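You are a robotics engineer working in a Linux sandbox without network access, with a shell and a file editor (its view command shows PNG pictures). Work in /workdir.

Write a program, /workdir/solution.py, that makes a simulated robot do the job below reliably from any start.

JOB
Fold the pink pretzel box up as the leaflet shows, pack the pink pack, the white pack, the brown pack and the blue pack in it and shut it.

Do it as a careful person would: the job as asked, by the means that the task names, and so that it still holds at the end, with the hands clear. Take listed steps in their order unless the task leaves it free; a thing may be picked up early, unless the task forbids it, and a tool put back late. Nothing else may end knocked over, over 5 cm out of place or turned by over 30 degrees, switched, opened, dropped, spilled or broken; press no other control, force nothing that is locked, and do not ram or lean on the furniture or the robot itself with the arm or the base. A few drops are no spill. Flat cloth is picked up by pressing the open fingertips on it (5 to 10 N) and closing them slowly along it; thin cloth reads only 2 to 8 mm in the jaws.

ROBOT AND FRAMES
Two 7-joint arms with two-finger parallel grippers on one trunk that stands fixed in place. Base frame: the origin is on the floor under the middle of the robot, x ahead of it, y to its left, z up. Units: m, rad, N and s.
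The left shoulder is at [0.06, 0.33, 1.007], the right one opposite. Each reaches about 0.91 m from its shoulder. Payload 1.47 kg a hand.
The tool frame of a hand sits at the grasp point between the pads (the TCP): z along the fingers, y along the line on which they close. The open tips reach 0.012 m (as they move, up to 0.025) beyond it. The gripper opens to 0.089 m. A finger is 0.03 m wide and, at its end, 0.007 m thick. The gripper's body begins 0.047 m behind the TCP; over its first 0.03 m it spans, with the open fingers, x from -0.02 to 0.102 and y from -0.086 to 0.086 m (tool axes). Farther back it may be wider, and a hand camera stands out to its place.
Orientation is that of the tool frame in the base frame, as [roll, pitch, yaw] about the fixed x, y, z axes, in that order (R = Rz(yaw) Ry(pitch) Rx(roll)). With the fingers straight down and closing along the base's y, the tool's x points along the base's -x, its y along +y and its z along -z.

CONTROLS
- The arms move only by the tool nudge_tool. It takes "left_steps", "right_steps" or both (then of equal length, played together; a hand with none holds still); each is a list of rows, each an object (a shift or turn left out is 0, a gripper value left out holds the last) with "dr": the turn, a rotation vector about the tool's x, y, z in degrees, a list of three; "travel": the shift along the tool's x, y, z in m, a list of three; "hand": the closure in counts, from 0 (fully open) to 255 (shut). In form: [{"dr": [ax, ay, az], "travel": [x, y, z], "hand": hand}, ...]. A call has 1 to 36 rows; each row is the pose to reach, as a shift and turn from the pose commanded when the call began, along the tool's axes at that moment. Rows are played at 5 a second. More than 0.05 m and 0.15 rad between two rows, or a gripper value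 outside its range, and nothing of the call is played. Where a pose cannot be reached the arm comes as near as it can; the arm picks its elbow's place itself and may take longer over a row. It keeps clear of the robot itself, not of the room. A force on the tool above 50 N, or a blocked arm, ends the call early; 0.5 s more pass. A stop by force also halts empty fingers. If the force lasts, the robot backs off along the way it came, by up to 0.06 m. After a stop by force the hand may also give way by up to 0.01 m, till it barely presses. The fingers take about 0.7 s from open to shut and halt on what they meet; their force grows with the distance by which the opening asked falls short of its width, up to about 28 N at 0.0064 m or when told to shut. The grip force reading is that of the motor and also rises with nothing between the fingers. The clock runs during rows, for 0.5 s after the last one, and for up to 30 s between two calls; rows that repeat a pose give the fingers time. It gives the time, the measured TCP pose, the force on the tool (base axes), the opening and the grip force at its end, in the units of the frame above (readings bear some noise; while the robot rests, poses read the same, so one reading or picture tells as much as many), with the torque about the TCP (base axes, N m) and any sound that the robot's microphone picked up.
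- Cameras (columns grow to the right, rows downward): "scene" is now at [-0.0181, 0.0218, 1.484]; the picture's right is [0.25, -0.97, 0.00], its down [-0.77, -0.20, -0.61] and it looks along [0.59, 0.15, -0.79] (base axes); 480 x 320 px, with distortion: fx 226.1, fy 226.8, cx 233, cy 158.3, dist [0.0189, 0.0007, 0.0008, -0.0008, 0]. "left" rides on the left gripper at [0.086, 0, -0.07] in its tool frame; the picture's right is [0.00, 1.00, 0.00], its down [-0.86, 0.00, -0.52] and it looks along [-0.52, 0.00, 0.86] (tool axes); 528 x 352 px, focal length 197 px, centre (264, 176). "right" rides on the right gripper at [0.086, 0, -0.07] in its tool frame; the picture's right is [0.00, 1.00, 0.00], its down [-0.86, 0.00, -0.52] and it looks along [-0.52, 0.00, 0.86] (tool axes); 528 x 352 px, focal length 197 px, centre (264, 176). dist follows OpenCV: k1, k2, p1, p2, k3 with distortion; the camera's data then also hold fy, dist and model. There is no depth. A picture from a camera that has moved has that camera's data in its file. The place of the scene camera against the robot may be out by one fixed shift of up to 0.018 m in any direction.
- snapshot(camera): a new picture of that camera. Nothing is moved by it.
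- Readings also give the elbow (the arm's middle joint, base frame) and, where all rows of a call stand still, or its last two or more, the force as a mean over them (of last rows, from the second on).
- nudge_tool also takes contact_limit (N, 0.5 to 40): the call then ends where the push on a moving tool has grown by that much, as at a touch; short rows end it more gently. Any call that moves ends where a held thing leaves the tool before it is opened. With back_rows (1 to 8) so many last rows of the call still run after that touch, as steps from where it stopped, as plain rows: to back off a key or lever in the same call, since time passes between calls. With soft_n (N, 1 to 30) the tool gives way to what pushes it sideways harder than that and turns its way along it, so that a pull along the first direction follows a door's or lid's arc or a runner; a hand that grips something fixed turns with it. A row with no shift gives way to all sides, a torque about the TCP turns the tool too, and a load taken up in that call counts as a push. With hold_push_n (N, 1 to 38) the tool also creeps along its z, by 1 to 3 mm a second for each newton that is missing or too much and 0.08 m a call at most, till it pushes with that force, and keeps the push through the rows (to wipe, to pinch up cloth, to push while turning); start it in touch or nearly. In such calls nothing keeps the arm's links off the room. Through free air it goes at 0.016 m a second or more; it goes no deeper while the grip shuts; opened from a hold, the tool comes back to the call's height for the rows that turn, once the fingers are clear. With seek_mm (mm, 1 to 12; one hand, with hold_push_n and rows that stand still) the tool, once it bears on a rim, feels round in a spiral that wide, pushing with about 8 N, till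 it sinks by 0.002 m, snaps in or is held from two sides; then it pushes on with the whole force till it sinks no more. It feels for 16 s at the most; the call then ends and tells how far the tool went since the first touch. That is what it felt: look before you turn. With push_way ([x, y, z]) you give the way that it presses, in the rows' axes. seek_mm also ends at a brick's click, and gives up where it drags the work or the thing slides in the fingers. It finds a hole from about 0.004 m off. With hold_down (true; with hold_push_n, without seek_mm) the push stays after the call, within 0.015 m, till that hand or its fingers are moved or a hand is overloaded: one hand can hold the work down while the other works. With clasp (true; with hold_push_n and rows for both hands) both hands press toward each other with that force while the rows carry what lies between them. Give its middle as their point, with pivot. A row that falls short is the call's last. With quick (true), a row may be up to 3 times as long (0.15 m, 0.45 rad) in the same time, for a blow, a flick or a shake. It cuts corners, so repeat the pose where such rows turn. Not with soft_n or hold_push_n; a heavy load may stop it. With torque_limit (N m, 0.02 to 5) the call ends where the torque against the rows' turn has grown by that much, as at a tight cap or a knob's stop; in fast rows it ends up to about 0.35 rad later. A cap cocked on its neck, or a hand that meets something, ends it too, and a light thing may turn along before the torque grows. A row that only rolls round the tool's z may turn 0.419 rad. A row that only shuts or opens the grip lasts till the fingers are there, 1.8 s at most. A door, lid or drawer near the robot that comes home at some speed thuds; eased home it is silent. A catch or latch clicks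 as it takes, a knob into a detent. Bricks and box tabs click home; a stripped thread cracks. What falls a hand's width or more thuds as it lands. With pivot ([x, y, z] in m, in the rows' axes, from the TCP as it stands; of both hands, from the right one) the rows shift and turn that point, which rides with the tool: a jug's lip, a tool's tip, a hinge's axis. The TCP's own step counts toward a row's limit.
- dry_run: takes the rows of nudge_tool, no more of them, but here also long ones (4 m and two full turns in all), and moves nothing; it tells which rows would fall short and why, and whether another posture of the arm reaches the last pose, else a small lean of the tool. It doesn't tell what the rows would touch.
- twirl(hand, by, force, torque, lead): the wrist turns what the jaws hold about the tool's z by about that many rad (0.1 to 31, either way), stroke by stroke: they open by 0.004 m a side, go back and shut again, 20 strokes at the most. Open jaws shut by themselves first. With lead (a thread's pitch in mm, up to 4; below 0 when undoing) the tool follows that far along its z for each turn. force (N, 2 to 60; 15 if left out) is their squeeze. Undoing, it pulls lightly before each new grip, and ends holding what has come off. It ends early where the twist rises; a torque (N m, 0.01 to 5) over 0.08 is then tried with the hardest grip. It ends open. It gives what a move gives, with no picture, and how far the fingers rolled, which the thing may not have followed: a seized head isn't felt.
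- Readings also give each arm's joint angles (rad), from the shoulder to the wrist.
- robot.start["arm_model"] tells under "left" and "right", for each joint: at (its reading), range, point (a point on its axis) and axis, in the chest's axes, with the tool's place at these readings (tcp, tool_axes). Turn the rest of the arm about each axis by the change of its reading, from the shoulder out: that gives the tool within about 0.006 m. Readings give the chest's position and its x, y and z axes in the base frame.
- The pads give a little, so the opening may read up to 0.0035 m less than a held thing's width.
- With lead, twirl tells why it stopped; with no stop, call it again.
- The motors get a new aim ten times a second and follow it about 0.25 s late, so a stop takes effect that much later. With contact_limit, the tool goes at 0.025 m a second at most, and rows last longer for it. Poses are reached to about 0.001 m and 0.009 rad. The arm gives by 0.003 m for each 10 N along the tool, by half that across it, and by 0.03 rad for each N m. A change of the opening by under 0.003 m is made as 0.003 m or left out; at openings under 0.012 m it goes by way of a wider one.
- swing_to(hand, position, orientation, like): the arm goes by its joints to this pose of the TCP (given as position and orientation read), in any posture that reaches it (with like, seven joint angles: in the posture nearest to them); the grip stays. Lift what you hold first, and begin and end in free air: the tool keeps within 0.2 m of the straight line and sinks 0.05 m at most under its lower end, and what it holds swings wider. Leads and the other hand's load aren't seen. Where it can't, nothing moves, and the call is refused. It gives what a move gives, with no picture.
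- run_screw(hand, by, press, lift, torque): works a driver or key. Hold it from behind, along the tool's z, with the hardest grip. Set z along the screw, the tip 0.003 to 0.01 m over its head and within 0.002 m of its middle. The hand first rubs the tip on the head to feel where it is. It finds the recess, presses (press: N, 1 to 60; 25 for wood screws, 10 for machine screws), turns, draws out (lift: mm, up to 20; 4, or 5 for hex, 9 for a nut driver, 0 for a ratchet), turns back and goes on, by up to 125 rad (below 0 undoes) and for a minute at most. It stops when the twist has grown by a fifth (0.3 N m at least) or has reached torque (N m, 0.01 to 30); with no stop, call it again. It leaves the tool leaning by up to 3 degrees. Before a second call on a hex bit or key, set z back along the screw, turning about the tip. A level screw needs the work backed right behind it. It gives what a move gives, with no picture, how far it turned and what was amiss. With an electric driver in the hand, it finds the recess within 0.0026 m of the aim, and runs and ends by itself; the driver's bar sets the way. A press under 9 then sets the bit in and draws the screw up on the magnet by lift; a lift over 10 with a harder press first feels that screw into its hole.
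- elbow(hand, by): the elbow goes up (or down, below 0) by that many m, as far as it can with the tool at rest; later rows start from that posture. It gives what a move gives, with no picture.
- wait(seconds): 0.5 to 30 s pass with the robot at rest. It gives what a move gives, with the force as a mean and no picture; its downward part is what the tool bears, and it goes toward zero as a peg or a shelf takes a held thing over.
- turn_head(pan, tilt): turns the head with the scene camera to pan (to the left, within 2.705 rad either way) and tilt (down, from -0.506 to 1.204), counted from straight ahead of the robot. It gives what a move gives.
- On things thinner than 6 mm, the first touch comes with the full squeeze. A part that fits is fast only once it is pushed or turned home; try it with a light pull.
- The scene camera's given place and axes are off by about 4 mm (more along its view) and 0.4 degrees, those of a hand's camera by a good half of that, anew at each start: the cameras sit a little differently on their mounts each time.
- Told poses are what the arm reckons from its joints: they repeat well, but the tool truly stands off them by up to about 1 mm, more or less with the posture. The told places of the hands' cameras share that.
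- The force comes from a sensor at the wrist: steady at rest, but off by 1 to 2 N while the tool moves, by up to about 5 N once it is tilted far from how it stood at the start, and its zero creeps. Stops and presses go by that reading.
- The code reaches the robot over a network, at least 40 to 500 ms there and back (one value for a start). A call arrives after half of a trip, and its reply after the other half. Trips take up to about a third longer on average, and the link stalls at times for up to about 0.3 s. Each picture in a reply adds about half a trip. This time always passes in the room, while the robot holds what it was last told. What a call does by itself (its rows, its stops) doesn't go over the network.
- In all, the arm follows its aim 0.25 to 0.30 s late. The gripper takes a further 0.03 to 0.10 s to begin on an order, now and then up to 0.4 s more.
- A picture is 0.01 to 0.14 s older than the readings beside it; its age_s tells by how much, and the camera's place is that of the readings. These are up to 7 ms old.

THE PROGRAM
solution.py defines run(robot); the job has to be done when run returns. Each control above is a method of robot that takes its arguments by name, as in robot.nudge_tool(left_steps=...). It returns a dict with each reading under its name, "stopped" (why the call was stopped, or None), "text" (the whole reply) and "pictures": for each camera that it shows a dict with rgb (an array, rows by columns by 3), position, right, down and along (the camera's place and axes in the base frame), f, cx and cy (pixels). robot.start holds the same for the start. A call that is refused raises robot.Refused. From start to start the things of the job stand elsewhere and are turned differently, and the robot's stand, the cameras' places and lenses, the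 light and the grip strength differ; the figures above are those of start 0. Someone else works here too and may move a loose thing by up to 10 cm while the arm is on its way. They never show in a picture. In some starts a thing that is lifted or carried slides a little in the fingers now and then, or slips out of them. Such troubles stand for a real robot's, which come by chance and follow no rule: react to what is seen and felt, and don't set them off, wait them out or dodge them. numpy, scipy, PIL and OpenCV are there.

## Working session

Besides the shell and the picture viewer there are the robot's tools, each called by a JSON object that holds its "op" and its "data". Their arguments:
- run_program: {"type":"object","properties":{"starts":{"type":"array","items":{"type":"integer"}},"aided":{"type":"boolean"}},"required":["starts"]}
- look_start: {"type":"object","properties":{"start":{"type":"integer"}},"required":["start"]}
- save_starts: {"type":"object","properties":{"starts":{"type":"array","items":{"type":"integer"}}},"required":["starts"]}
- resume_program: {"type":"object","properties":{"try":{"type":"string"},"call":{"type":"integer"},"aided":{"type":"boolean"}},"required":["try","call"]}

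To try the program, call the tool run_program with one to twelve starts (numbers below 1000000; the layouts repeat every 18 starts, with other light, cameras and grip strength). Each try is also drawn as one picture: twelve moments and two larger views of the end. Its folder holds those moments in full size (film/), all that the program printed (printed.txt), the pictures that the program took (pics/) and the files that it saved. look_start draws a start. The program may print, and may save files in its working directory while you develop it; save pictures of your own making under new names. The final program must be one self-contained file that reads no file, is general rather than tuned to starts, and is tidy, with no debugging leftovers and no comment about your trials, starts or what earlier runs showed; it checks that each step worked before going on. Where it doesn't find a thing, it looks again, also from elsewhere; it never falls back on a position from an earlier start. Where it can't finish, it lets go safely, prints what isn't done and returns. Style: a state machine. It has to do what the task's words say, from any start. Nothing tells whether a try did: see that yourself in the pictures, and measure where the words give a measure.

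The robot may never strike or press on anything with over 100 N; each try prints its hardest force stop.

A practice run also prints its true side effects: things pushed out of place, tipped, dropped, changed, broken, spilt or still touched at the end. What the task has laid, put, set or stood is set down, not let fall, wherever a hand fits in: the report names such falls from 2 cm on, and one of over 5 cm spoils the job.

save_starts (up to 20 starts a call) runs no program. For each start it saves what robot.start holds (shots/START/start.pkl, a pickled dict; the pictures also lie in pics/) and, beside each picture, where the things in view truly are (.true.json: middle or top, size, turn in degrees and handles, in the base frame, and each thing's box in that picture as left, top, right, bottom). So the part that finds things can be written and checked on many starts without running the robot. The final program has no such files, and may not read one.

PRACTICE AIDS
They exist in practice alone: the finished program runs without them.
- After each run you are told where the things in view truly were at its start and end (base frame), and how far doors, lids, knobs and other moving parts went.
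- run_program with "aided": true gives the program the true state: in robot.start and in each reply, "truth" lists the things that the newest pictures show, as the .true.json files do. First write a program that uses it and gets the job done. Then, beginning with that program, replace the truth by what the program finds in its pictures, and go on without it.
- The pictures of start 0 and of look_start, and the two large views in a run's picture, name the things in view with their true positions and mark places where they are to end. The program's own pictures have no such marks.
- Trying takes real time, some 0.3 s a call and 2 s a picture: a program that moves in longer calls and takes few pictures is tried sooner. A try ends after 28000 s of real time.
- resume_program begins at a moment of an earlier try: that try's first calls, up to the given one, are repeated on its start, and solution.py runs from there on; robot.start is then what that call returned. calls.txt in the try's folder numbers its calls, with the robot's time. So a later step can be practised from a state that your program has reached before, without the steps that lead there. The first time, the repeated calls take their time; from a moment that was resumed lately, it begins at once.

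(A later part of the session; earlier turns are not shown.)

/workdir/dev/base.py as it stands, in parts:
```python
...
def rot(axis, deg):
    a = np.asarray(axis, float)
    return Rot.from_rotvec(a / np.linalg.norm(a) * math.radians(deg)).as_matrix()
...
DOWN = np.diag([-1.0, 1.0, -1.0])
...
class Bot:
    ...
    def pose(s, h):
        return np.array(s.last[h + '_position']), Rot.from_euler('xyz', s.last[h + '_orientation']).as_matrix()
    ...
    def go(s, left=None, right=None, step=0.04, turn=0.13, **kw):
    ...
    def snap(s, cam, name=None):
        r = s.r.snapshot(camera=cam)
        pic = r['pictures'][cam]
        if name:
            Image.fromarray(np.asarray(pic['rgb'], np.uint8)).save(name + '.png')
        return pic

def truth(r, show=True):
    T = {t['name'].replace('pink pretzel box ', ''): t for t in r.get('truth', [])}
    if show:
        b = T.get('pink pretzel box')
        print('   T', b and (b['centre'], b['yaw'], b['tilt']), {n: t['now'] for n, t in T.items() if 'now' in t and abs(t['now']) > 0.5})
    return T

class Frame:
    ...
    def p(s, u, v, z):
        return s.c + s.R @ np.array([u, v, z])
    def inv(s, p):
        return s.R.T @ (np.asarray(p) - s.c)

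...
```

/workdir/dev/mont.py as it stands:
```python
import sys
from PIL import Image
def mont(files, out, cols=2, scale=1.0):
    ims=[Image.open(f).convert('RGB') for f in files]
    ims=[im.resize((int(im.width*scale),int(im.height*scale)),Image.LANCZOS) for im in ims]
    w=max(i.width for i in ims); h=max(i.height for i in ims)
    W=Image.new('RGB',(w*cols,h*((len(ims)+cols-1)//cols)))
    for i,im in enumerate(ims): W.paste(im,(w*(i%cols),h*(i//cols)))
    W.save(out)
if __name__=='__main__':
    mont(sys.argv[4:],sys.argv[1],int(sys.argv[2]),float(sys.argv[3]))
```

```bash
cd /workdir; cat $(ls -d runs/* | tail -1)/printed.txt
```

```text
STOPPED stopped in row 9 (right hand): the force on the tool changed by as much as was asked; the commanded pose now lies on the row's line, as far along as the tool got
time_s: 10.6
left_position: [0.6418, 0.3641, 0.9894]
left_orientation: [-3.14, -0.004, 1.391]
left_wrist_force: [0.3, 0.2, 0.0]
left_wrist_torque: [-0.02, 0.04, 0.01]
left_width: 0.0889
left_grasp_force: 0.1
left_joint angles: [0.834, 0.916, -1.482, 1.422, 0.908, 1.59, 0.824]
left_elbow: [0.2572, 0.1911, 1.182]
right_position: [0.5169, 0.2348, 0.7633]
right_orientation: [2.442, 0.002, 2.964]
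right_wrist_force: [-0.1, -0.1, 0.9]
right_wrist_torque: [0.0, 0.0, 0.03]
right_width: 0.0
right_grasp_force: 22.8
right_joint angles: [0.545, 0.935, 0.426, 1.569, 0.62, 0.138, -2.85]
right_elbow: [0.2751, -0.1751, 1.142]
right joints allow a turn about the tool's z of: [6.283, -1.396]
chest position: [-0.0001, -0.0002, 1.007]
chest axes: [[1.0, 0.0, 0.0], [0.0, 1.0, 0.0], [0.0, 0.0, 1.0]]
head pan, tilt: [0.255, 0.911]
stopped in row 9 (right hand): the force on the tool changed by as much as was asked; the commanded pose now lies on the row's line, as far along as the tool got
[0.2, 0.2, 0.2] [ 0.00065201 -0.05417719  0.00414889]
STOPPED stopped in row 14 (left hand): the force on the tool changed by as much as was asked; the commanded pose now lies on the row's line, as far along as the tool got
down [146.9  40.8   0.7] [0.3 0.4 0.5] [0.1, 0.0, 0.2]
   T ([0.53, 0.305, 0.741], -11.0, 0) {}
in 0.142 [141.7  39.6   0.6] [ 0.2  0.2 -0.4] [0.2, 0.1, 0.1]
   T ([0.53, 0.305, 0.741], -11.0, 0) {}
in 0.14 [139.4  39.2   0.6] [ 0.2  0.  -0.4] [0.2, -0.1, 0.2]
   T ([0.53, 0.305, 0.741], -11.0, 0) {}
in 0.139 [139.4  39.2   0.6] [ 0.2  0.  -0.3] [-0.1, 0.0, 0.2]
   T ([0.53, 0.305, 0.741], -11.0, 0) {}
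in 0.138 [138.1  40.1   0.6] [ 0.4 -0.   0.2] [-0.1, 0.0, -0.1]
   T ([0.53, 0.305, 0.741], -11.0, 0) {}
in 0.137 [136.8  39.2   0.6] [0.5 0.2 0. ] [-0.2, 0.0, 0.1]
   T ([0.529, 0.305, 0.741], -11.0, 0) {}
in 0.136 [135.5  39.9   0.7] [0.1 0.4 0. ] [-0.1, -0.2, 0.2]
   T ([0.527, 0.305, 0.741], -10.0, 0) {}
a 2 [135.8  39.2   2.4] [0.  0.4 0.2] [0.1, 0.2, 0.1]
   T ([0.527, 0.305, 0.741], -10.0, 0) {}
a 4 [135.7  39.2   3.9] [-0.1 -0.   0.2] [-0.1, 0.2, 0.1]
   T ([0.527, 0.305, 0.741], -10.0, 0) {}
a 7 [135.4  39.1   6.8] [-0.4  0.1 -0.1] [-0.1, -0.1, -0.1]
   T ([0.527, 0.305, 0.741], -10.0, 0) {}
a 10 [135.3  39.5   9.2] [ 0.  -0.2 -0.2] [0.1, 0.1, 0.3]
   T ([0.527, 0.305, 0.741], -10.0, 0) {}
a 15 [134.2  40.   13.7] [-0.3  0.2  0.1] [0.1, 0.0, 0.1]
   T ([0.527, 0.305, 0.741], -10.0, 0) {}
a 20 [133.1  39.6  18.2] [ 0.4 -0.  -0.1] [-0.1, 0.1, 0.1]
   T ([0.527, 0.305, 0.741], -10.0, 0) {}
a 30 [129.2  39.9  26.1] [0.3 0.1 0.1] [0.1, 0.2, 0.2]
   T ([0.527, 0.305, 0.741], -10.0, 0) {}
a 40 [123.4  39.3  34. ] [-0.1 -0.4  0. ] [-0.1, 0.1, -0.1]
   T ([0.527, 0.305, 0.741], -10.0, 0) {}
off [146.7  39.5  38.9] [ 0.2 -0.2 -0.2] [-0.1, -0.1, -0.1]
   T ([0.527, 0.305, 0.741], -10.0, 0) {}
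```

```bash
cd /workdir; cat > dev/t1.py <<'EOF'
def run(robot):
    b = Bot(robot)
    F = Frame((0.529,0.304), -10.45)
    Rh = F.R @ rot(X, 40) @ DOWN
    tip = F.p(0.0,-0.055,0.008)
    r=b.go(left=[(F.p(0.1,0.08,0.25), F.R@rot(Z,140)@DOWN),(None, F.R@rot(Z,270)@DOWN)], right=[(tip - Rh[:,2]*0.025+Z*0.1, Rh, 0),(tip - Rh[:,2]*0.025, Rh, 0)])
    r=b.go(right=[(None,None)]*8, hold_push_n=12, hold_down=True, push_way=(Rh.T@-Z).tolist())
    print(r['text'][-300:])
    r=robot.wait(seconds=0.5); print(r['right_wrist_force'], F.inv(b.pose('right')[0]+Rh[:,2]*0.025))
    Rl = F.R @ rot(Y, 3) @ rot(Z, 270) @ DOWN
    off = Rl[:,2]*0.012 + F.R@rot(Y,3)@X*0.0445
    def L(u,z): return (F.p(u,0.04,z)-off, Rl, 0.089)
    r=b.go(left=[L(0.147,0.1),L(0.147,0.005)])
    r=robot.wait(seconds=0.5); f0=np.array(r['left_wrist_force'])
    def rep(tag):
        r=b.last
        print(tag, (F.inv(b.pose('left')[0]+off)*1000).round(1), (F.R.T@(np.array(r['left_wrist_force'])-f0)).round(1), r['right_wrist_force'],end='')
        truth(r)
    z0=0.0005
    b.snap('scene')
    for u in (0.142,0.139,0.138,0.137,0.136):
        b.go(left=[L(u,z0+0.0003)]*3); rep(f'in {u}')
    for a in (2,4,7,10,15,20,30,40):
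        rr=0.0525
        b.go(left=[L(0.0835+rr*math.cos(math.radians(a)),z0+0.0003+rr*math.sin(math.radians(a)))]*3); rep(f'a {a}')
    b.snap('left','e1')
    b.go(left=[L(0.147,0.04)]); rep('off')
    b.snap('left','e2')
EOF
cat dev/base.py dev/t1.py > solution.py
```

```text
(no output)
```

{"op": "run_program", "data": {"starts": [0], "aided": true}}

```text
start 0: the program ran to its end; ended at 38 s after 22 calls; force stops 0; side effects: wb box is still touched; picture: runs/006_start0/film.png
truly, at the start (base frame, m): pink pretzel box middle [0.529, 0.304, 0.741], turned -11.0 degrees; pink pack middle [0.572, 0.051, 0.75], turned -117.0 degrees; pink pretzel box inside top [0.529, 0.305, 0.742], turned -11.0 degrees; white pack middle [0.582, -0.062, 0.75], turned 173.0 degrees; brown pack middle [0.721, 0.142, 0.75], turned 111.0 degrees; blue pack middle [0.457, -0.044, 0.75], turned -59.0 degrees; pink pretzel box left side middle [0.42, 0.324, 0.741], turned to -0.0 degrees (shut 90.0, open 0.0); pink pretzel box left front ear middle [0.4, 0.212, 0.741], turned to -0.0 degrees (shut 90.0, open 0.0); pink pretzel box left back ear middle [0.442, 0.436, 0.741], turned to 0.0 degrees (shut 90.0, open 0.0); pink pretzel box front wall middle [0.508, 0.191, 0.741], turned to -0.0 degrees (shut 90.0, open 0.0); pink pretzel box back wall middle [0.55, 0.416, 0.741], turned to -0.0 degrees (shut 90.0, open 0.0); pink pretzel box wall top middle [0.503, 0.163, 0.741], turned to -0.0 degrees (shut 90.0, open 0.0); pink pretzel box inner wall middle [0.498, 0.134, 0.741], turned to -0.0 degrees (shut 90.0, open 0.0); pink pretzel box right side middle [0.638, 0.284, 0.741], turned to -0.0 degrees (shut 90.0, open 0.0); pink pretzel box left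 lid wing middle [0.471, 0.547, 0.741], turned to 0.0 degrees (shut 90.0, open 0.0); pink pretzel box right front ear middle [0.617, 0.172, 0.741], turned to -0.0 degrees (shut 90.0, open 0.0)
truly, at the end (base frame, m): pink pretzel box middle [0.53, 0.306, 0.741], turned -10.0 degrees; pink pretzel box inside top [0.53, 0.307, 0.742], turned -10.0 degrees; white pack middle [0.582, -0.062, 0.75], turned 173.0 degrees; brown pack middle [0.721, 0.142, 0.75], turned 111.0 degrees; blue pack middle [0.457, -0.044, 0.75], turned -59.0 degrees; pink pretzel box front wall middle [0.51, 0.193, 0.741], turned to 0.0 degrees (shut 90.0, open 0.0); pink pretzel box right side middle [0.639, 0.287, 0.741], turned to 0.0 degrees (shut 90.0, open 0.0); pink pretzel box wall top middle [0.505, 0.164, 0.741], turned to -0.0 degrees (shut 90.0, open 0.0); pink pretzel box right back ear middle [0.658, 0.398, 0.741], turned to 0.0 degrees (shut 90.0, open 0.0); pink pretzel box inner wall middle [0.5, 0.136, 0.741], turned to -0.0 degrees (shut 90.0, open 0.0); pink pretzel box left front ear middle [0.401, 0.213, 0.741], turned to 0.0 degrees (shut 90.0, open 0.0); pink pretzel box right front ear middle [0.618, 0.174, 0.741], turned to 0.0 degrees (shut 90.0, open 0.0); pink pretzel box left side middle [0.421, 0.325, 0.741], turned to 0.0 degrees (shut 90.0, open 0.0); pink pretzel box back wall middle [0.549, 0.418, 0.741], turned to 0.0 degrees (shut 90.0, open 0.0); pink pretzel box right lid wing middle [0.669, 0.513, 0.741], turned to 0.0 degrees (shut 90.0, open 0.0); pink pretzel box left back ear middle [0.441, 0.437, 0.741], turned to 0.0 degrees (shut 90.0, open 0.0)
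truly, parts that move: pink pretzel box left side turns from 90 (shut) to 0 (open) degrees: -0 at the start, -0 to -0 on the way, 0 at the end; pink pretzel box left front ear turns from 90 (shut) to 0 (open) degrees: -0 at the start, -0 to -0 on the way, 0 at the end; pink pretzel box left back ear turns from 90 (shut) to 0 (open) degrees: 0 at the start, 0 to 0 on the way, 0 at the end; pink pretzel box front wall turns from 90 (shut) to 0 (open) degrees: -0 at the start, -0 to -0 on the way, 0 at the end; pink pretzel box back wall turns from 90 (shut) to 0 (open) degrees: -0 at the start, -0 to -0 on the way, 0 at the end; pink pretzel box wall top turns from 90 (shut) to 0 (open) degrees: -0 at the start, -0 to -0 on the way, -0 at the end; pink pretzel box inner wall turns from 90 (shut) to 0 (open) degrees: -0 at the start, -0 to -0 on the way, -0 at the end; pink pretzel box right side turns from 90 (shut) to 0 (open) degrees: -0 at the start, -0 to 4.6 on the way, 0 at the end
9, 0.916, 0.318, 1.536, 0.871, 0.187, -3.023]
right_elbow: [0.2609, -0.1601, 1.1459]
right joints allow a turn about the tool's z of: [6.283, -1.396]
chest position: [-0.0004, -0.0004, 1.007]
chest axes: [[1.0, 0.0, 0.0003], [0.0, 1.0, 0.0002], [-0.0003, -0.0002, 1.0]]
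head pan, tilt: [0.255, 0.911]
[-3.3, -3.8, 12.3] [ 0.0005976  -0.05388217  0.00334889]
in 0.142 [141.   39.9   1.3] [-0.1  0.5  0.3] [-2.9, -3.0, 11.8]   T ([0.53, 0.305, 0.741], -10.0, 0) {}
in 0.139 [138.8  39.6   0.5] [0.2 0.1 0.4] [-2.9, -3.0, 12.0]   T ([0.53, 0.305, 0.741], -10.0, 0) {}
in 0.138 [137.9  39.9   0.9] [ 2.7 -0.   0.3] [-2.8, -2.9, 11.8]   T ([0.53, 0.305, 0.741], -10.0, 0) {'right side': 0.7}
in 0.137 [137.9  40.    0.9] [2.6 0.2 0.3] [-2.8, -3.2, 12.1]   T ([0.53, 0.305, 0.741], -10.0, 0) {'right side': 0.7}
in 0.136 [137.   40.7   0.8] [ 4.9  1.5 -0.3] [-2.8, -2.5, 12.3]   T ([0.53, 0.306, 0.741], -10.0, 0) {'right side': 0.7}
a 2 [136.4  41.    3.1] [ 5.5  2.  -0.2] [-3.0, -2.7, 12.1]   T ([0.53, 0.306, 0.741], -10.0, 0) {'right side': 3.0}
a 4 [136.6  40.9   4.7] [ 4.1  0.9 -0.2] [-3.0, -2.2, 11.9]   T ([0.53, 0.306, 0.741], -10.0, 0) {'right side': 4.6}
a 7 [135.3  40.2   6.7] [0.4 0.1 0.2] [-2.7, -2.4, 12.0]   T ([0.53, 0.306, 0.741], -10.0, 0) {}
a 10 [135.3  39.9   9.4] [0.1 0.1 0. ] [-2.6, -2.1, 11.9]   T ([0.53, 0.306, 0.741], -10.0, 0) {}
a 15 [134.1  40.2  14.3] [ 0.  -0.1 -0.2] [-2.8, -2.1, 11.8]   T ([0.53, 0.306, 0.741], -10.0, 0) {}
a 20 [132.3  39.6  18.5] [-0.1 -0.  -0.2] [-2.7, -2.3, 11.8]   T ([0.53, 0.306, 0.741], -10.0, 0) {}
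a 30 [128.5  39.7  26.4] [0.1 0.  0. ] [-2.3, -2.0, 11.8]   T ([0.53, 0.306, 0.741], -10.0, 0) {}
a 40 [123.5  40.   34.7] [0.1 0.3 0.3] [-2.4, -2.1, 11.6]   T ([0.53, 0.306, 0.741], -10.0, 0) {}
off [145.8  40.1  39.3] [-0.1 -0.  -0.1] [-2.8, -2.2, 11.9]   T ([0.53, 0.306, 0.741], -10.0, 0) {}
```

```bash
cd /workdir; cat > dev/t1.py <<'EOF'
def run(robot):
    b = Bot(robot)
    F = Frame((0.529,0.304), -10.45)
    Rh = F.R @ rot(X, 40) @ DOWN
    tip = F.p(0.0,-0.055,0.008)
    r=b.go(left=[(F.p(0.1,0.08,0.25), F.R@rot(Z,140)@DOWN,0),(None, F.R@rot(Z,270)@DOWN,0)], right=[(tip - Rh[:,2]*0.025+Z*0.1, Rh, 0),(tip - Rh[:,2]*0.025, Rh, 0)])
    r=b.go(right=[(None,None)]*8, hold_push_n=15, hold_down=True, push_way=(Rh.T@-Z).tolist())
    b.snap('scene')
    def L(u,z,t):
        R = F.R @ rot(Y, t) @ rot(Z, 270) @ DOWN
        off = R[:,2]*0.0238 - F.R@rot(Y,t)@X*0.0066
        return (F.p(u,0.04,z)-off, R, 0)
    def meas():
        p,R=b.pose('left')
        return F.inv(p+R[:,2]*0.0238+R[:,1]*0.0066*(1 if (F.R.T@R[:,1])[0]<0 else -1))
    def rep(tag):
        r=b.last
        print(tag, (meas()*1000).round(1), (F.R.T@(np.array(r['left_wrist_force']))).round(1),end='')
        return truth(r)
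    for t0,kt,inter,amax in ((-8,1,0.002,20),(-2,0,0.002,20),(-15,0,0.002,15),(-2,1,0.002,20),(-8,0.5,0.003,30)):
        print('----',t0,kt,inter)
        r=b.go(left=[L(0.147,0.05,t0),L(0.147,0.004,t0)])
        r=b.go(left=[(None,None)]*8, hold_push_n=2); rep('down')
        b.cmd['left']=b.pose('left')
        z0=meas()[2]
        r=b.go(left=[L(0.125,z0+0.0002,t0)],contact_limit=3,step=0.001); rep('edge')
        u0=meas()[0]
        rr=u0-0.0835-inter
        b.go(left=[L(0.0835+rr,z0+0.0002,t0)]*2+[L(0.0835+rr*math.cos(math.radians(a)),z0+0.0002+rr*math.sin(math.radians(a)),t0-kt*a) for a in np.linspace(2,amax,8)]); rep('up')
        b.go(left=[L(0.150,0.03,t0)]); T=rep('off')
        if T['right side']['now']>3: break
    b.snap('left','e2')
EOF
cat dev/base.py dev/t1.py > solution.py
```

```text
(no output)
```

{"op": "run_program", "data": {"starts": [0], "aided": true}}

```text
start 0: the program ran to its end; ended at 62 s after 29 calls; force stops 0; side effects: wb box is still touched; picture: runs/007_start0/film.png
truly, at the start (base frame, m): pink pretzel box middle [0.529, 0.304, 0.741], turned -11.0 degrees; pink pack middle [0.572, 0.051, 0.75], turned -117.0 degrees; pink pretzel box inside top [0.529, 0.305, 0.742], turned -11.0 degrees; white pack middle [0.582, -0.062, 0.75], turned 173.0 degrees; brown pack middle [0.721, 0.142, 0.75], turned 111.0 degrees; blue pack middle [0.457, -0.044, 0.75], turned -59.0 degrees; pink pretzel box left side middle [0.42, 0.324, 0.741], turned to -0.0 degrees (shut 90.0, open 0.0); pink pretzel box left front ear middle [0.4, 0.212, 0.741], turned to -0.0 degrees (shut 90.0, open 0.0); pink pretzel box left back ear middle [0.442, 0.436, 0.741], turned to 0.0 degrees (shut 90.0, open 0.0);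 pink pretzel box front wall middle [0.508, 0.191, 0.741], turned to -0.0 degrees (shut 90.0, open 0.0); pink pretzel box back wall middle [0.55, 0.416, 0.741], turned to -0.0 degrees (shut 90.0, open 0.0); pink pretzel box wall top middle [0.503, 0.163, 0.741], turned to -0.0 degrees (shut 90.0, open 0.0); pink pretzel box inner wall middle [0.498, 0.134, 0.741], turned to -0.0 degrees (shut 90.0, open 0.0); pink pretzel box right side middle [0.638, 0.284, 0.741], turned to -0.0 degrees (shut 90.0, open 0.0); pink pretzel box left lid wing middle [0.471, 0.547, 0.741], turned to 0.0 degrees (shut 90.0, open 0.0); pink pretzel box right front ear middle [0.617, 0.172, 0.741], turned to -0.0 degrees (shut 90.0, open 0.0)
truly, at the end (base frame, m): pink pretzel box middle [0.531, 0.306, 0.741], turned -10.0 degrees; pink pretzel box inside top [0.532, 0.307, 0.742], turned -10.0 degrees; white pack middle [0.582, -0.062, 0.75], turned 173.0 degrees; brown pack middle [0.721, 0.142, 0.75], turned 111.0 degrees; blue pack middle [0.457, -0.044, 0.75], turned -59.0 degrees; pink pretzel box front wall middle [0.511, 0.194, 0.741], turned to 0.0 degrees (shut 90.0, open 0.0); pink pretzel box wall top middle [0.505, 0.165, 0.741], turned to -0.0 degrees (shut 90.0, open 0.0); pink pretzel box right side middle [0.64, 0.286, 0.741], turned to 0.0 degrees (shut 90.0, open 0.0); pink pretzel box right back ear middle [0.66, 0.398, 0.741], turned to 0.0 degrees (shut 90.0, open 0.0); pink pretzel box inner wall middle [0.5, 0.136, 0.741], turned to -0.0 degrees (shut 90.0, open 0.0); pink pretzel box left front ear middle [0.402, 0.214, 0.741], turned to 0.0 degrees (shut 90.0, open 0.0); pink pretzel box left side middle [0.423, 0.326, 0.741], turned to 0.0 degrees (shut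 90.0, open 0.0); pink pretzel box back wall middle [0.552, 0.418, 0.741], turned to 0.0 degrees (shut 90.0, open 0.0); pink pretzel box right lid wing middle [0.673, 0.512, 0.741], turned to 0.0 degrees (shut 90.0, open 0.0); pink pretzel box left back ear middle [0.444, 0.438, 0.741], turned to 0.0 degrees (shut 90.0, open 0.0); box leaflet middle [0.883, 0.189, 0.873], turned -89.0 degrees
truly, parts that move: pink pretzel box left side turns from 90 (shut) to 0 (open) degrees: -0 at the start, -0 to -0 on the way, 0 at the end; pink pretzel box left front ear turns from 90 (shut) to 0 (open) degrees: -0 at the start, -0 to -0 on the way, 0 at the end; pink pretzel box left back ear turns from 90 (shut) to 0 (open) degrees: 0 at the start, 0 to 0 on the way, 0 at the end; pink pretzel box front wall turns from 90 (shut) to 0 (open) degrees: -0 at the start, -0 to -0 on the way, 0 at the end; pink pretzel box back wall turns from 90 (shut) to 0 (open) degrees: -0 at the start, -0 to -0 on the way, 0 at the end; pink pretzel box wall top turns from 90 (shut) to 0 (open) degrees: -0 at the start, -0 to -0 on the way, -0 at the end; pink pretzel box inner wall turns from 90 (shut) to 0 (open) degrees: -0 at the start, -0 to -0 on the way, -0 at the end; pink pretzel box right side turns from 90 (shut) to 0 (open) degrees: -0 at the start, -0 to -0 on the way, 0 at the end
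6]   T ([0.531, 0.306, 0.741], -10.0, 0) {}
STOPPED stopped in row 4 (left hand): the force on the tool changed by as much as was asked; the commanded pose now lies on the row's line, as far along as the tool got
edge [146.7  40.4   0. ] [1.  1.  1.6]   T ([0.531, 0.306, 0.741], -10.0, 0) {}
up [141.4  38.9  19.6] [ 0.8  0.3 -0.1]   T ([0.531, 0.306, 0.741], -10.0, 0) {}
off [149.4  39.7  28.3] [0.6 0.5 0.1]   T ([0.531, 0.306, 0.741], -10.0, 0) {}
---- -2 0 0.002
down [147.7  39.3   0.4] [1.  1.1 1.7]   T ([0.531, 0.306, 0.741], -10.0, 0) {}
STOPPED stopped in row 4 (left hand): the force on the tool changed by as much as was asked; the commanded pose now lies on the row's line, as far along as the tool got
edge [145.5  39.6   0.2] [0.4 0.2 2.3]   T ([0.531, 0.306, 0.741], -10.0, 0) {}
up [140.4  39.9  19.9] [-0.1  0.1  0.2]   T ([0.531, 0.306, 0.741], -10.0, 0) {}
off [150.3  40.3  28.5] [-0.2  0.3 -0.4]   T ([0.531, 0.306, 0.741], -10.0, 0) {}
---- -15 0 0.002
down [148.   40.5  -0.2] [0.7 0.7 2.1]   T ([0.531, 0.306, 0.741], -10.0, 0) {}
STOPPED stopped in row 7 (left hand): the force on the tool changed by as much as was asked; the commanded pose now lies on the row's line, as far along as the tool got
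edge [143.6  39.8  -0.3] [-0.7 -0.1  2.6]   T ([0.531, 0.306, 0.741], -10.0, 0) {}
up [140.3  40.5  14.4] [0.4 0.7 0.4]   T ([0.531, 0.306, 0.741], -10.0, 0) {}
off [151.   40.4  28.9] [-0.   0.6 -0.2]   T ([0.531, 0.306, 0.741], -10.0, 0) {}
---- -2 1 0.002
down [148.   40.1   0.3] [0.5 0.5 1.7]   T ([0.531, 0.306, 0.741], -10.0, 0) {}
STOPPED stopped in row 3 (left hand): the force on the tool changed by as much as was asked; the commanded pose now lies on the row's line, as far along as the tool got
edge [147.3  40.1   0.4] [-1.2 -0.7  2.8]   T ([0.531, 0.306, 0.741], -10.0, 0) {}
up [141.9  39.2  21.1] [0.3 0.4 0. ]   T ([0.531, 0.306, 0.741], -10.0, 0) {}
off [150.1  41.3  28.9] [ 0.3  0.1 -0.2]   T ([0.531, 0.306, 0.741], -10.0, 0) {}
---- -8 0.5 0.003
down [1.484e+02 4.020e+01 1.000e-01] [0.  0.4 1.7]   T ([0.531, 0.306, 0.741], -10.0, 0) {}
STOPPED stopped in row 4 (left hand): the force on the tool changed by as much as was asked; the commanded pose now lies on the row's line, as far along as the tool got
edge [146.1  40.    0. ] [-1.2 -0.1  2.8]   T ([0.531, 0.306, 0.741], -10.0, 0) {}
up [135.8  40.6  29.2] [0.7 0.3 0.1]   T ([0.531, 0.306, 0.741], -10.0, 0) {}
off [150.1  40.5  28.6] [-0.4  0.4 -0.2]   T ([0.531, 0.306, 0.741], -10.0, 0) {}
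```

```bash
cd /workdir; python3 - <<'EOF'
s=open('dev/t1.py').read()
a=s.index("        r=b.go(left=[L(0.125"); e=s.index("        rr=u0")
s=s[:a]+"        u0=F.inv(truth(b.last,False)['right side']['centre'])[0]+0.027; print(u0)\n"+s[e:]
s=s.replace("b.go(left=[L(0.0835+rr,z0+0.0002,t0)]*2+[","b.go(left=[L(0.0835+rr,z0+0.0002,t0)]*3); rep('edge')\n        b.go(left=[")
s=s.replace("L(0.147,0.05,t0),L(0.147,0.004,t0)","L(0.145,0.03,t0),L(0.145,0.003,t0)").replace("; rep('down')","")
open('dev/t1.py','w').write(s)
EOF
cat dev/base.py dev/t1.py > solution.py
```

```text
(no output)
```

{"op": "run_program", "data": {"starts": [0], "aided": true}}

```text
start 0: the program ran to its end; ended at 58 s after 29 calls; force stops 0; side effects: wb box is still touched; picture: runs/008_start0/film.png
truly, at the start (base frame, m): pink pretzel box middle [0.529, 0.304, 0.741], turned -11.0 degrees; pink pack middle [0.572, 0.051, 0.75], turned -117.0 degrees; pink pretzel box inside top [0.529, 0.305, 0.742], turned -11.0 degrees; white pack middle [0.582, -0.062, 0.75], turned 173.0 degrees; brown pack middle [0.721, 0.142, 0.75], turned 111.0 degrees; blue pack middle [0.457, -0.044, 0.75], turned -59.0 degrees; pink pretzel box left side middle [0.42, 0.324, 0.741], turned to -0.0 degrees (shut 90.0, open 0.0); pink pretzel box left front ear middle [0.4, 0.212, 0.741], turned to -0.0 degrees (shut 90.0, open 0.0); pink pretzel box left back ear middle [0.442, 0.436, 0.741], turned to 0.0 degrees (shut 90.0, open 0.0); pink pretzel box front wall middle [0.508, 0.191, 0.741], turned to -0.0 degrees (shut 90.0, open 0.0); pink pretzel box back wall middle [0.55, 0.416, 0.741], turned to -0.0 degrees (shut 90.0, open 0.0); pink pretzel box wall top middle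 [0.503, 0.163, 0.741], turned to -0.0 degrees (shut 90.0, open 0.0); pink pretzel box inner wall middle [0.498, 0.134, 0.741], turned to -0.0 degrees (shut 90.0, open 0.0); pink pretzel box right side middle [0.638, 0.284, 0.741], turned to -0.0 degrees (shut 90.0, open 0.0); pink pretzel box left lid wing middle [0.471, 0.547, 0.741], turned to 0.0 degrees (shut 90.0, open 0.0); pink pretzel box right front ear middle [0.617, 0.172, 0.741], turned to -0.0 degrees (shut 90.0, open 0.0)
truly, at the end (base frame, m): pink pretzel box middle [0.529, 0.307, 0.741], turned -10.0 degrees; pink pretzel box inside top [0.53, 0.308, 0.742], turned -10.0 degrees; white pack middle [0.582, -0.062, 0.75], turned 173.0 degrees; brown pack middle [0.721, 0.142, 0.75], turned 111.0 degrees; blue pack middle [0.457, -0.044, 0.75], turned -59.0 degrees; pink pretzel box front wall middle [0.51, 0.194, 0.741], turned to 0.0 degrees (shut 90.0, open 0.0); pink pretzel box wall top middle [0.506, 0.165, 0.741], turned to -0.0 degrees (shut 90.0, open 0.0); pink pretzel box right side middle [0.638, 0.289, 0.742], turned to 2.4 degrees (shut 90.0, open 0.0); pink pretzel box right back ear middle [0.657, 0.401, 0.742], turned to -0.0 degrees (shut 90.0, open 0.0); pink pretzel box inner wall middle [0.501, 0.137, 0.741], turned to -0.0 degrees (shut 90.0, open 0.0); pink pretzel box left front ear middle [0.402, 0.213, 0.741], turned to 0.0 degrees (shut 90.0, open 0.0); pink pretzel box left side middle [0.42, 0.325, 0.741], turned to 0.0 degrees (shut 90.0, open 0.0); pink pretzel box back wall middle [0.548, 0.42, 0.741], turned to 0.0 degrees (shut 90.0, open 0.0); pink pretzel box right lid wing middle [0.667, 0.516, 0.741], turned to 0.0 degrees (shut 90.0, open 0.0); pink pretzel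 box left back ear middle [0.439, 0.437, 0.741], turned to 0.0 degrees (shut 90.0, open 0.0); box leaflet middle [0.883, 0.189, 0.873], turned -89.0 degrees
truly, parts that move: pink pretzel box left side turns from 90 (shut) to 0 (open) degrees: -0 at the start, -0 to -0 on the way, 0 at the end; pink pretzel box left front ear turns from 90 (shut) to 0 (open) degrees: -0 at the start, -0 to -0 on the way, 0 at the end; pink pretzel box left back ear turns from 90 (shut) to 0 (open) degrees: 0 at the start, 0 to 0 on the way, 0 at the end; pink pretzel box front wall turns from 90 (shut) to 0 (open) degrees: -0 at the start, -0 to -0 on the way, 0 at the end; pink pretzel box back wall turns from 90 (shut) to 0 (open) degrees: -0 at the start, -0 to -0 on the way, 0 at the end; pink pretzel box wall top turns from 90 (shut) to 0 (open) degrees: -0 at the start, -0 to -0 on the way, -0 at the end; pink pretzel box inner wall turns from 90 (shut) to 0 (open) degrees: -0 at the start, -0 to -0 on the way, -0 at the end; pink pretzel box right side turns from 90 (shut) to 0 (open) degrees: -0 at the start, -0 to 13 on the way, 2.4 at the end
---- -8 1 0.002
0.13862166268518536
edge [138.1  39.7  -0.2] [4.2 1.4 0.7]   T ([0.531, 0.306, 0.741], -10.0, 0) {}
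up [133.9  39.8  17.5] [-0.2  0.4  0.2]   T ([0.53, 0.306, 0.741], -10.0, 0) {}
off [150.4  40.3  28.4] [-0.   0.2  0. ]   T ([0.53, 0.306, 0.741], -10.0, 0) {}
---- -2 0 0.002
0.13825890787631587
edge [137.4  39.1   0.4] [2.8 0.6 0.7]   T ([0.53, 0.306, 0.741], -10.0, 0) {}
up [133.2  39.6  17.3] [0.1 0.1 0. ]   T ([0.53, 0.306, 0.741], -10.0, 0) {}
off [149.9  39.2  28.2] [-0.2  0.2  0.4]   T ([0.53, 0.306, 0.741], -10.0, 0) {}
---- -15 0 0.002
0.13825890787631587
edge [ 1.376e+02  4.050e+01 -1.000e-01] [5.  1.6 0.3]   T ([0.53, 0.307, 0.741], -10.0, 0) {}
up [135.8  40.1  12.2] [ 5.7  2.3 -0.5]   T ([0.53, 0.307, 0.741], -10.0, 0) {'right side': 13.0}
off [149.6  40.3  28.2] [0.6 0.3 0. ]   T ([0.53, 0.307, 0.741], -10.0, 0) {}
---- -2 1 0.002
0.13807753047188112
edge [136.7  40.7   0.2] [3.8 1.8 0.8]   T ([0.53, 0.307, 0.741], -10.0, 0) {}
up [133.2  40.2  16.6] [ 0.3  0.8 -0.1]   T ([0.53, 0.307, 0.741], -10.0, 0) {}
off [149.9  40.6  27.8] [ 0.3 -0.3 -0.1]   T ([0.53, 0.307, 0.741], -10.0, 0) {}
---- -8 0.5 0.003
0.13807753047188112
edge [136.8  40.4  -0. ] [5.6 1.8 0.9]   T ([0.53, 0.307, 0.741], -10.0, 0) {}
up [127.8  40.1  24.8] [0.4 0.7 0.5]   T ([0.529, 0.307, 0.741], -10.0, 0) {'right side': 2.4}
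off [150.1  41.1  29.1] [0.1 0.4 0.2]   T ([0.529, 0.307, 0.741], -10.0, 0) {'right side': 2.4}
```

```bash
cd /workdir; cat > dev/t1.py <<'EOF'
def run(robot):
    b = Bot(robot)
    F = Frame((0.529,0.304), -10.45)
    Rh = F.R @ rot(X, 40) @ DOWN
    tip = F.p(0.0,-0.055,0.008)
    r=b.go(left=[(F.p(0.1,0.08,0.25), F.R@rot(Z,140)@DOWN,0),(None, F.R@rot(Z,270)@DOWN,0)], right=[(tip - Rh[:,2]*0.025+Z*0.1, Rh, 0),(tip - Rh[:,2]*0.025, Rh, 0)])
    r=b.go(right=[(None,None)]*8, hold_push_n=15, hold_down=True, push_way=(Rh.T@-Z).tolist())
    b.snap('scene')
    F = Frame((0.5302,0.305), -10.2)
    def L(u,z,t):
        R = F.R @ rot(Y, t) @ rot(Z, 270) @ DOWN
        off = R[:,2]*0.0238 - F.R@rot(Y,t)@X*0.0066
        return (F.p(u,0.04,z)-off, R, 0)
    def meas():
        p,R=b.pose('left')
        return F.inv(p+R[:,2]*0.0238+R[:,1]*0.0066*(1 if (F.R.T@R[:,1])[0]<0 else -1))
    def rep(tag):
        r=b.last
        print(tag, (meas()*1000).round(1), (F.R.T@(np.array(r['left_wrist_force']))).round(1),end='')
        return truth(r)
    def arc(rr,a,t): return L(0.0835+rr*math.cos(math.radians(a)),0.0002+rr*math.sin(math.radians(a)),t)
    t0=-18
    r=b.go(left=[L(0.145,0.03,t0),L(0.145,0.003,t0)])
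    r=b.go(left=[(None,None)]*8, hold_push_n=2)
    b.cmd['left']=b.pose('left')
    b.go(left=[arc(0.052,0,t0)]*3); rep('edge')
    b.go(left=[arc(0.052,a,min(t0,-a-8)) for a in np.linspace(2,40,16)]); rep('up')
    b.go(left=[arc(0.06,40,-48),arc(0.08,40,-20)]); T=rep('off')
    for amax in (60,90,110,130,150):
        a0=T['right side']['now']
        b.go(left=[L(0.16,0.06,20),L(0.15,0.003,30)])
        b.go(left=[arc(0.042,a,30-min(a,90)/3) for a in np.arange(max(a0-5,4),amax+1,5)]+[arc(0.042,amax,30-min(amax,90)/3)]*4); rep(f'push {amax}')
        b.go(left=[arc(0.042,a,0) for a in np.arange(amax,amax-41,-10)]+[arc(0.08,amax-40,0)]+[(None,None)]*3); T=rep('off')
        b.go(left=[L(0.10,0.08,0),L(0.16,0.08,20)]); T=rep('off')
    b.last=robot.wait(seconds=20); rep('later')
    b.snap('left','e2')
EOF
cat dev/base.py dev/t1.py > solution.py
```

```text
(no output)
```

{"op": "run_program", "data": {"starts": [0], "aided": true}}

```text
start 0: the program ran to its end; ended at 108 s after 30 calls; force stops 0; side effects: wb box is still touched; picture: runs/009_start0/film.png
truly, at the start (base frame, m): pink pretzel box middle [0.529, 0.304, 0.741], turned -11.0 degrees; pink pack middle [0.572, 0.051, 0.75], turned -117.0 degrees; pink pretzel box inside top [0.529, 0.305, 0.742], turned -11.0 degrees; white pack middle [0.582, -0.062, 0.75], turned 173.0 degrees; brown pack middle [0.721, 0.142, 0.75], turned 111.0 degrees; blue pack middle [0.457, -0.044, 0.75], turned -59.0 degrees; pink pretzel box left side middle [0.42, 0.324, 0.741], turned to -0.0 degrees (shut 90.0, open 0.0); pink pretzel box left front ear middle [0.4, 0.212, 0.741], turned to -0.0 degrees (shut 90.0, open 0.0); pink pretzel box left back ear middle [0.442, 0.436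, 0.741], turned to 0.0 degrees (shut 90.0, open 0.0); pink pretzel box front wall middle [0.508, 0.191, 0.741], turned to -0.0 degrees (shut 90.0, open 0.0); pink pretzel box back wall middle [0.55, 0.416, 0.741], turned to -0.0 degrees (shut 90.0, open 0.0); pink pretzel box wall top middle [0.503, 0.163, 0.741], turned to -0.0 degrees (shut 90.0, open 0.0); pink pretzel box inner wall middle [0.498, 0.134, 0.741], turned to -0.0 degrees (shut 90.0, open 0.0); pink pretzel box right side middle [0.638, 0.284, 0.741], turned to -0.0 degrees (shut 90.0, open 0.0); pink pretzel box left lid wing middle [0.471, 0.547, 0.741], turned to 0.0 degrees (shut 90.0, open 0.0); pink pretzel box right front ear middle [0.617, 0.172, 0.741], turned to -0.0 degrees (shut 90.0, open 0.0)
truly, at the end (base frame, m): pink pretzel box middle [0.531, 0.307, 0.741], turned -10.0 degrees; pink pack middle [0.572, 0.051, 0.75], turned -117.0 degrees; pink pretzel box inside top [0.531, 0.308, 0.742], turned -10.0 degrees; white pack middle [0.582, -0.062, 0.75], turned 173.0 degrees; brown pack middle [0.721, 0.142, 0.75], turned 111.0 degrees; blue pack middle [0.457, -0.044, 0.75], turned -59.0 degrees; pink pretzel box front wall middle [0.511, 0.195, 0.741], turned to 0.0 degrees (shut 90.0, open 0.0); pink pretzel box wall top middle [0.506, 0.166, 0.741], turned to -0.0 degrees (shut 90.0, open 0.0); pink pretzel box inner wall middle [0.501, 0.137, 0.741], turned to -0.0 degrees (shut 90.0, open 0.0); pink pretzel box right front ear middle [0.62, 0.176, 0.741], turned to -0.0 degrees (shut 90.0, open 0.0); pink pretzel box left front ear middle [0.403, 0.214, 0.741], turned to -0.0 degrees (shut 90.0, open 0.0); pink pretzel box right side middle [0.64, 0.288, 0.741], turned to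 0.1 degrees (shut 90.0, open 0.0); pink pretzel box left side middle [0.422, 0.326, 0.741], turned to 0.0 degrees (shut 90.0, open 0.0); pink pretzel box right back ear middle [0.659, 0.4, 0.741], turned to -0.0 degrees (shut 90.0, open 0.0); pink pretzel box back wall middle [0.55, 0.42, 0.741], turned to 0.0 degrees (shut 90.0, open 0.0); pink pretzel box left back ear middle [0.442, 0.438, 0.741], turned to 0.0 degrees (shut 90.0, open 0.0)
truly, parts that move: pink pretzel box left side turns from 90 (shut) to 0 (open) degrees: -0 at the start, -0 to -0 on the way, 0 at the end; pink pretzel box left front ear turns from 90 (shut) to 0 (open) degrees: -0 at the start, -0 to -0 on the way, -0 at the end; pink pretzel box left back ear turns from 90 (shut) to 0 (open) degrees: 0 at the start, 0 to 0 on the way, 0 at the end; pink pretzel box front wall turns from 90 (shut) to 0 (open) degrees: -0 at the start, -0 to -0 on the way, 0 at the end; pink pretzel box back wall turns from 90 (shut) to 0 (open) degrees: -0 at the start, -0 to -0 on the way, 0 at the end; pink pretzel box wall top turns from 90 (shut) to 0 (open) degrees: -0 at the start, -0 to -0 on the way, -0 at the end; pink pretzel box inner wall turns from 90 (shut) to 0 (open) degrees: -0 at the start, -0 to -0 on the way, -0 at the end; pink pretzel box right side turns from 90 (shut) to 0 (open) degrees: -0 at the start, -0 to 0.1 on the way, 0.1 at the end
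edge [137.   40.4  -0.3] [6.3 3.3 0.4]   T ([0.53, 0.306, 0.741], -10.0, 0) {}
up [123.5  38.6  32.4] [0.7 1.1 0.5]   T ([0.53, 0.306, 0.741], -10.0, 0) {}
off [144.1  40.3  50. ] [0.  0.9 0.6]   T ([0.53, 0.306, 0.741], -10.0, 0) {}
push 60 [106.2  39.8  79.6] [0.1 0.  0. ]   T ([0.53, 0.307, 0.741], -10.0, 0) {}
off [160.9  39.6  83.2] [0.1 0.5 0.1]   T ([0.53, 0.307, 0.741], -10.0, 0) {}
off [150.3  39.7 134.3] [0.3 0.2 0.1]   T ([0.53, 0.307, 0.741], -10.0, 0) {}
push 90 [85.1 39.1 80. ] [-0.2  0.8  0.1]   T ([0.53, 0.307, 0.741], -10.0, 0) {}
off [130.   39.9 110.6] [0.2 0.7 0.3]   T ([0.53, 0.307, 0.741], -10.0, 0) {}
off [150.1  41.  134. ] [ 0.6  0.2 -0.1]   T ([0.53, 0.307, 0.741], -10.0, 0) {}
push 110 [71.5 39.3 73.6] [0.  0.3 0.1]   T ([0.53, 0.307, 0.741], -10.0, 0) {}
off [103.7  39.8 118.4] [0.2 0.3 0.5]   T ([0.53, 0.307, 0.741], -10.0, 0) {}
off [149.6  39.9 134.2] [ 0.7  0.  -0.1]   T ([0.53, 0.307, 0.741], -10.0, 0) {}
push 130 [60.8 39.7 63.5] [0.3 0.6 0.1]   T ([0.531, 0.307, 0.741], -10.0, 0) {}
off [ 75.5  39.8 116.7] [0.3 0.7 0.7]   T ([0.531, 0.307, 0.741], -10.0, 0) {}
off [149.8  39.9 133.6] [-0.1 -0.4 -0.1]   T ([0.531, 0.307, 0.741], -10.0, 0) {}
push 150 [53.8 39.6 50.8] [0.1 0.6 0.3]   T ([0.531, 0.307, 0.741], -10.0, 0) {}
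off [ 50.4  39.3 105.3] [0.1 0.5 0.2]   T ([0.531, 0.307, 0.741], -10.0, 0) {}
off [149.9  40.3 133.4] [0.2 0.3 0.1]   T ([0.531, 0.307, 0.741], -10.0, 0) {}
later [150.6  39.9 133.7] [ 0.3  0.4 -0.2]   T ([0.531, 0.307, 0.741], -10.0, 0) {}
```

```bash
cd /workdir
cat > dev/kin.py <<'EOF'
import pickle,numpy as np
from scipy.spatial.transform import Rotation as Rot
d=pickle.load(open('/workdir/shots/0/start.pkl','rb'))
M=d['arm_model']
class Arm:
    def __init__(s,h):
        m=M[h]; s.q0=np.array(m['at']); s.pt=np.array(m['point'])+[0,0,1.007]; s.ax=np.array(m['axis']); s.ax/=np.linalg.norm(s.ax,axis=1)[:,None]
        s.tcp=np.array(m['tcp'])+[0,0,1.007]; s.R0=np.array(m['tool_axes']).T; s.rng=np.array(m['range'])
    def fk(s,q):
        R=np.eye(3); t=np.zeros(3); P=[];A=[]
        for i in range(7):
            P.append(R@s.pt[i]+t); A.append(R@s.ax[i])
            Ri=Rot.from_rotvec(s.ax[i]*(q[i]-s.q0[i])).as_matrix()
            t=t+R@(s.pt[i]-Ri@s.pt[i]); R=R@Ri
        return R@s.tcp+t,R@s.R0,np.array(P),np.array(A)
if __name__=='__main__':
    np.set_printoptions(precision=4,suppress=True)
    for h in ('left','right'):
        a=Arm(h); p,R,P,A=a.fk(np.zeros(7)); print(h,p,R,P,A,sep='\n')
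    print(Arm('left').fk([0.834, 0.916, -1.482, 1.422, 0.908, 1.59, 0.824])[:3])
    for s in range(18):
        d=pickle.load(open(f'/workdir/shots/{s}/start.pkl','rb'))
        print(np.array(d['left_joint angles']).round(2),np.array(d['right_joint angles']).round(2),np.round(d['left_orientation'],1),np.round(d['right_orientation'],1))
EOF
python3 dev/kin.py; python3 dev/mont.py tmp/a.png 3 1 runs/009_start0/film/0[1-6]*
```

```text
left
[-0.0411  0.33    1.8893]
[[-1.     -0.0001 -0.    ]
 [ 0.0001 -1.      0.    ]
 [-0.      0.      1.    ]]
[[ 0.06    0.33    1.007 ]
 [ 0.06    0.33    1.007 ]
 [ 0.06    0.33    1.3   ]
 [ 0.1124  0.33    1.3   ]
 [ 0.035   0.33    1.6425]
 [ 0.035   0.33    1.6425]
 [-0.0411  0.3301  1.7395]]
[[ 0.      0.     -1.    ]
 [-0.      1.      0.    ]
 [-0.0001 -0.     -1.    ]
 [-0.      1.     -0.    ]
 [-0.0001 -0.     -1.    ]
 [ 0.0001  1.     -0.    ]
 [ 0.     -0.     -1.    ]]
right
[-0.0411 -0.3301  1.8893]
[[-1.      0.0002  0.    ]
 [-0.0002 -1.     -0.    ]
 [ 0.     -0.      1.    ]]
[[ 0.06   -0.33    1.007 ]
 [ 0.06   -0.33    1.007 ]
 [ 0.06   -0.33    1.3   ]
 [ 0.1125 -0.33    1.3   ]
 [ 0.0349 -0.33    1.6425]
 [ 0.0349 -0.33    1.6425]
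 [-0.041  -0.33    1.7395]]
[[ 0.      0.      1.    ]
 [ 0.      1.      0.    ]
 [ 0.0001  0.      1.    ]
 [-0.      1.     -0.    ]
 [-0.     -0.      1.    ]
 [-0.0001  1.     -0.    ]
 [ 0.     -0.      1.    ]]
(array([0.6421, 0.3636, 0.9897]), array([[ 0.1809,  0.9835, -0.0004],
       [ 0.9835, -0.1809,  0.0035],
       [ 0.0034, -0.001 , -1.    ]]), array([[0.06  , 0.33  , 1.007 ],
       [0.06  , 0.33  , 1.007 ],
       [0.2162, 0.1579, 1.1854],
       [0.2567, 0.1909, 1.1818],
       [0.5779, 0.322 , 1.2363],
       [0.5779, 0.322 , 1.2363],
       [0.6421, 0.3631, 1.1395]]))
[ 1.18 -0.68 -0.86  2.17 -0.5   1.47 -2.64] [ 0.87 -0.29 -0.2   2.04 -0.06  1.38 -2.46] [-3.1  0.   3.1] [-3.1  0.  -3.1]
[ 0.48 -0.08  0.05  1.97  0.    1.24 -2.61] [ 1.38 -0.62 -0.82  2.2  -0.44  1.41 -2.41] [-3.1  0.   3.1] [3.1 0.  3.1]
[ 0.66 -0.38 -0.28  2.23 -0.11  1.28 -2.72] [ 1.78 -0.59 -1.22  2.07 -0.57  1.34 -2.37] [ 3.1 -0.   3.1] [-3.1  0.  -3.1]
[ 1.01 -0.18 -0.48  1.96 -0.08  1.34 -2.59] [ 1.23 -0.58 -1.02  2.16 -0.5   1.34 -2.73] [-3.1  0.   3.1] [3.1 0.  3.1]
[ 0.69 -0.25 -0.25  2.12 -0.06  1.26 -2.67] [ 1.44 -0.5  -0.83  2.05 -0.37  1.46 -2.43] [-3.1  0.   3.1] [-3.1  0.  -3.1]
[ 0.68 -0.27 -0.24  2.01 -0.07  1.4  -2.68] [ 1.41 -0.51 -0.86  2.18 -0.39  1.33 -2.42] [3.1 0.  3.1] [3.1 0.  3.1]
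[ 1.55 -0.78 -1.04  2.09 -0.65  1.53 -2.44] [ 0.77 -0.26 -0.11  2.02 -0.03  1.37 -2.47] [-3.1  0.   3.1] [ 3.1  0.  -3.1]
[ 0.7  -0.13  0.02  1.86  0.    1.42 -2.42] [ 1.27 -0.79 -0.71  2.2  -0.48  1.59 -2.43] [-3.1  0.  -3.1] [-3.1  0.  -3.1]
[ 1.19 -0.67 -0.69  2.22 -0.41  1.48 -2.49] [-0.97  0.44  1.45  1.85 -0.47  1.27 -2.52] [3.1 0.  3.1] [-3.1  0.  -3.1]
[ 1.34 -0.58 -0.92  2.24 -0.47  1.32 -2.51] [ 0.98 -0.19 -0.46  1.97 -0.09  1.34 -2.6 ] [-3.1  0.   3.1] [ 3.1 -0.   3.1]
[ 2.25 -0.79 -1.63  1.62 -0.79  1.5  -2.46] [ 1.63 -0.6  -1.09  2.08 -0.53  1.4  -2.42] [3.1 0.  3.1] [-3.1  0.   3.1]
[ 0.58 -0.21  0.08  2.    0.02  1.35 -2.48] [ 1.32 -0.71 -0.74  2.16 -0.46  1.55 -2.42] [-3.1  0.   3.1] [-3.1  0.   3.1]
[ 0.68 -0.3  -0.26  2.14 -0.08  1.3  -2.69] [ 1.39 -0.57 -0.85  2.22 -0.43  1.35 -2.41] [ 3.1 -0.   3.1] [ 3.1  0.  -3.1]
[ 1.26 -0.43 -0.74  2.14 -0.3   1.34 -2.5 ] [ 0.84 -0.27 -0.17  2.04 -0.04  1.37 -2.46] [-3.1  0.   3.1] [-3.1  0.   3.1]
[ 0.67 -0.36 -0.28  2.18 -0.1   1.3  -2.71] [ 1.43 -0.44 -0.87  2.12 -0.34  1.33 -2.44] [-3.1  0.  -3.1] [-3.1 -0.   3.1]
[ 1.25 -0.49 -0.71  2.09 -0.32  1.45 -2.5 ] [ 1.61 -0.65 -0.92  2.06 -0.5   1.52 -2.31] [ 3.1 -0.   3.1] [3.1 0.  3.1]
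[ 1.26 -0.43 -0.73  2.07 -0.29  1.41 -2.51] [ 1.64 -0.63 -1.08  2.16 -0.56  1.35 -2.35] [ 3.1  0.  -3.1] [ 3.1  0.  -3.1]
[ 0.67 -0.11 -0.33  2.1  -0.04  1.15 -2.78] [ 1.84 -0.82 -1.22  2.   -0.76  1.52 -2.33] [3.1 0.  3.1] [3.1 0.  3.1]
```

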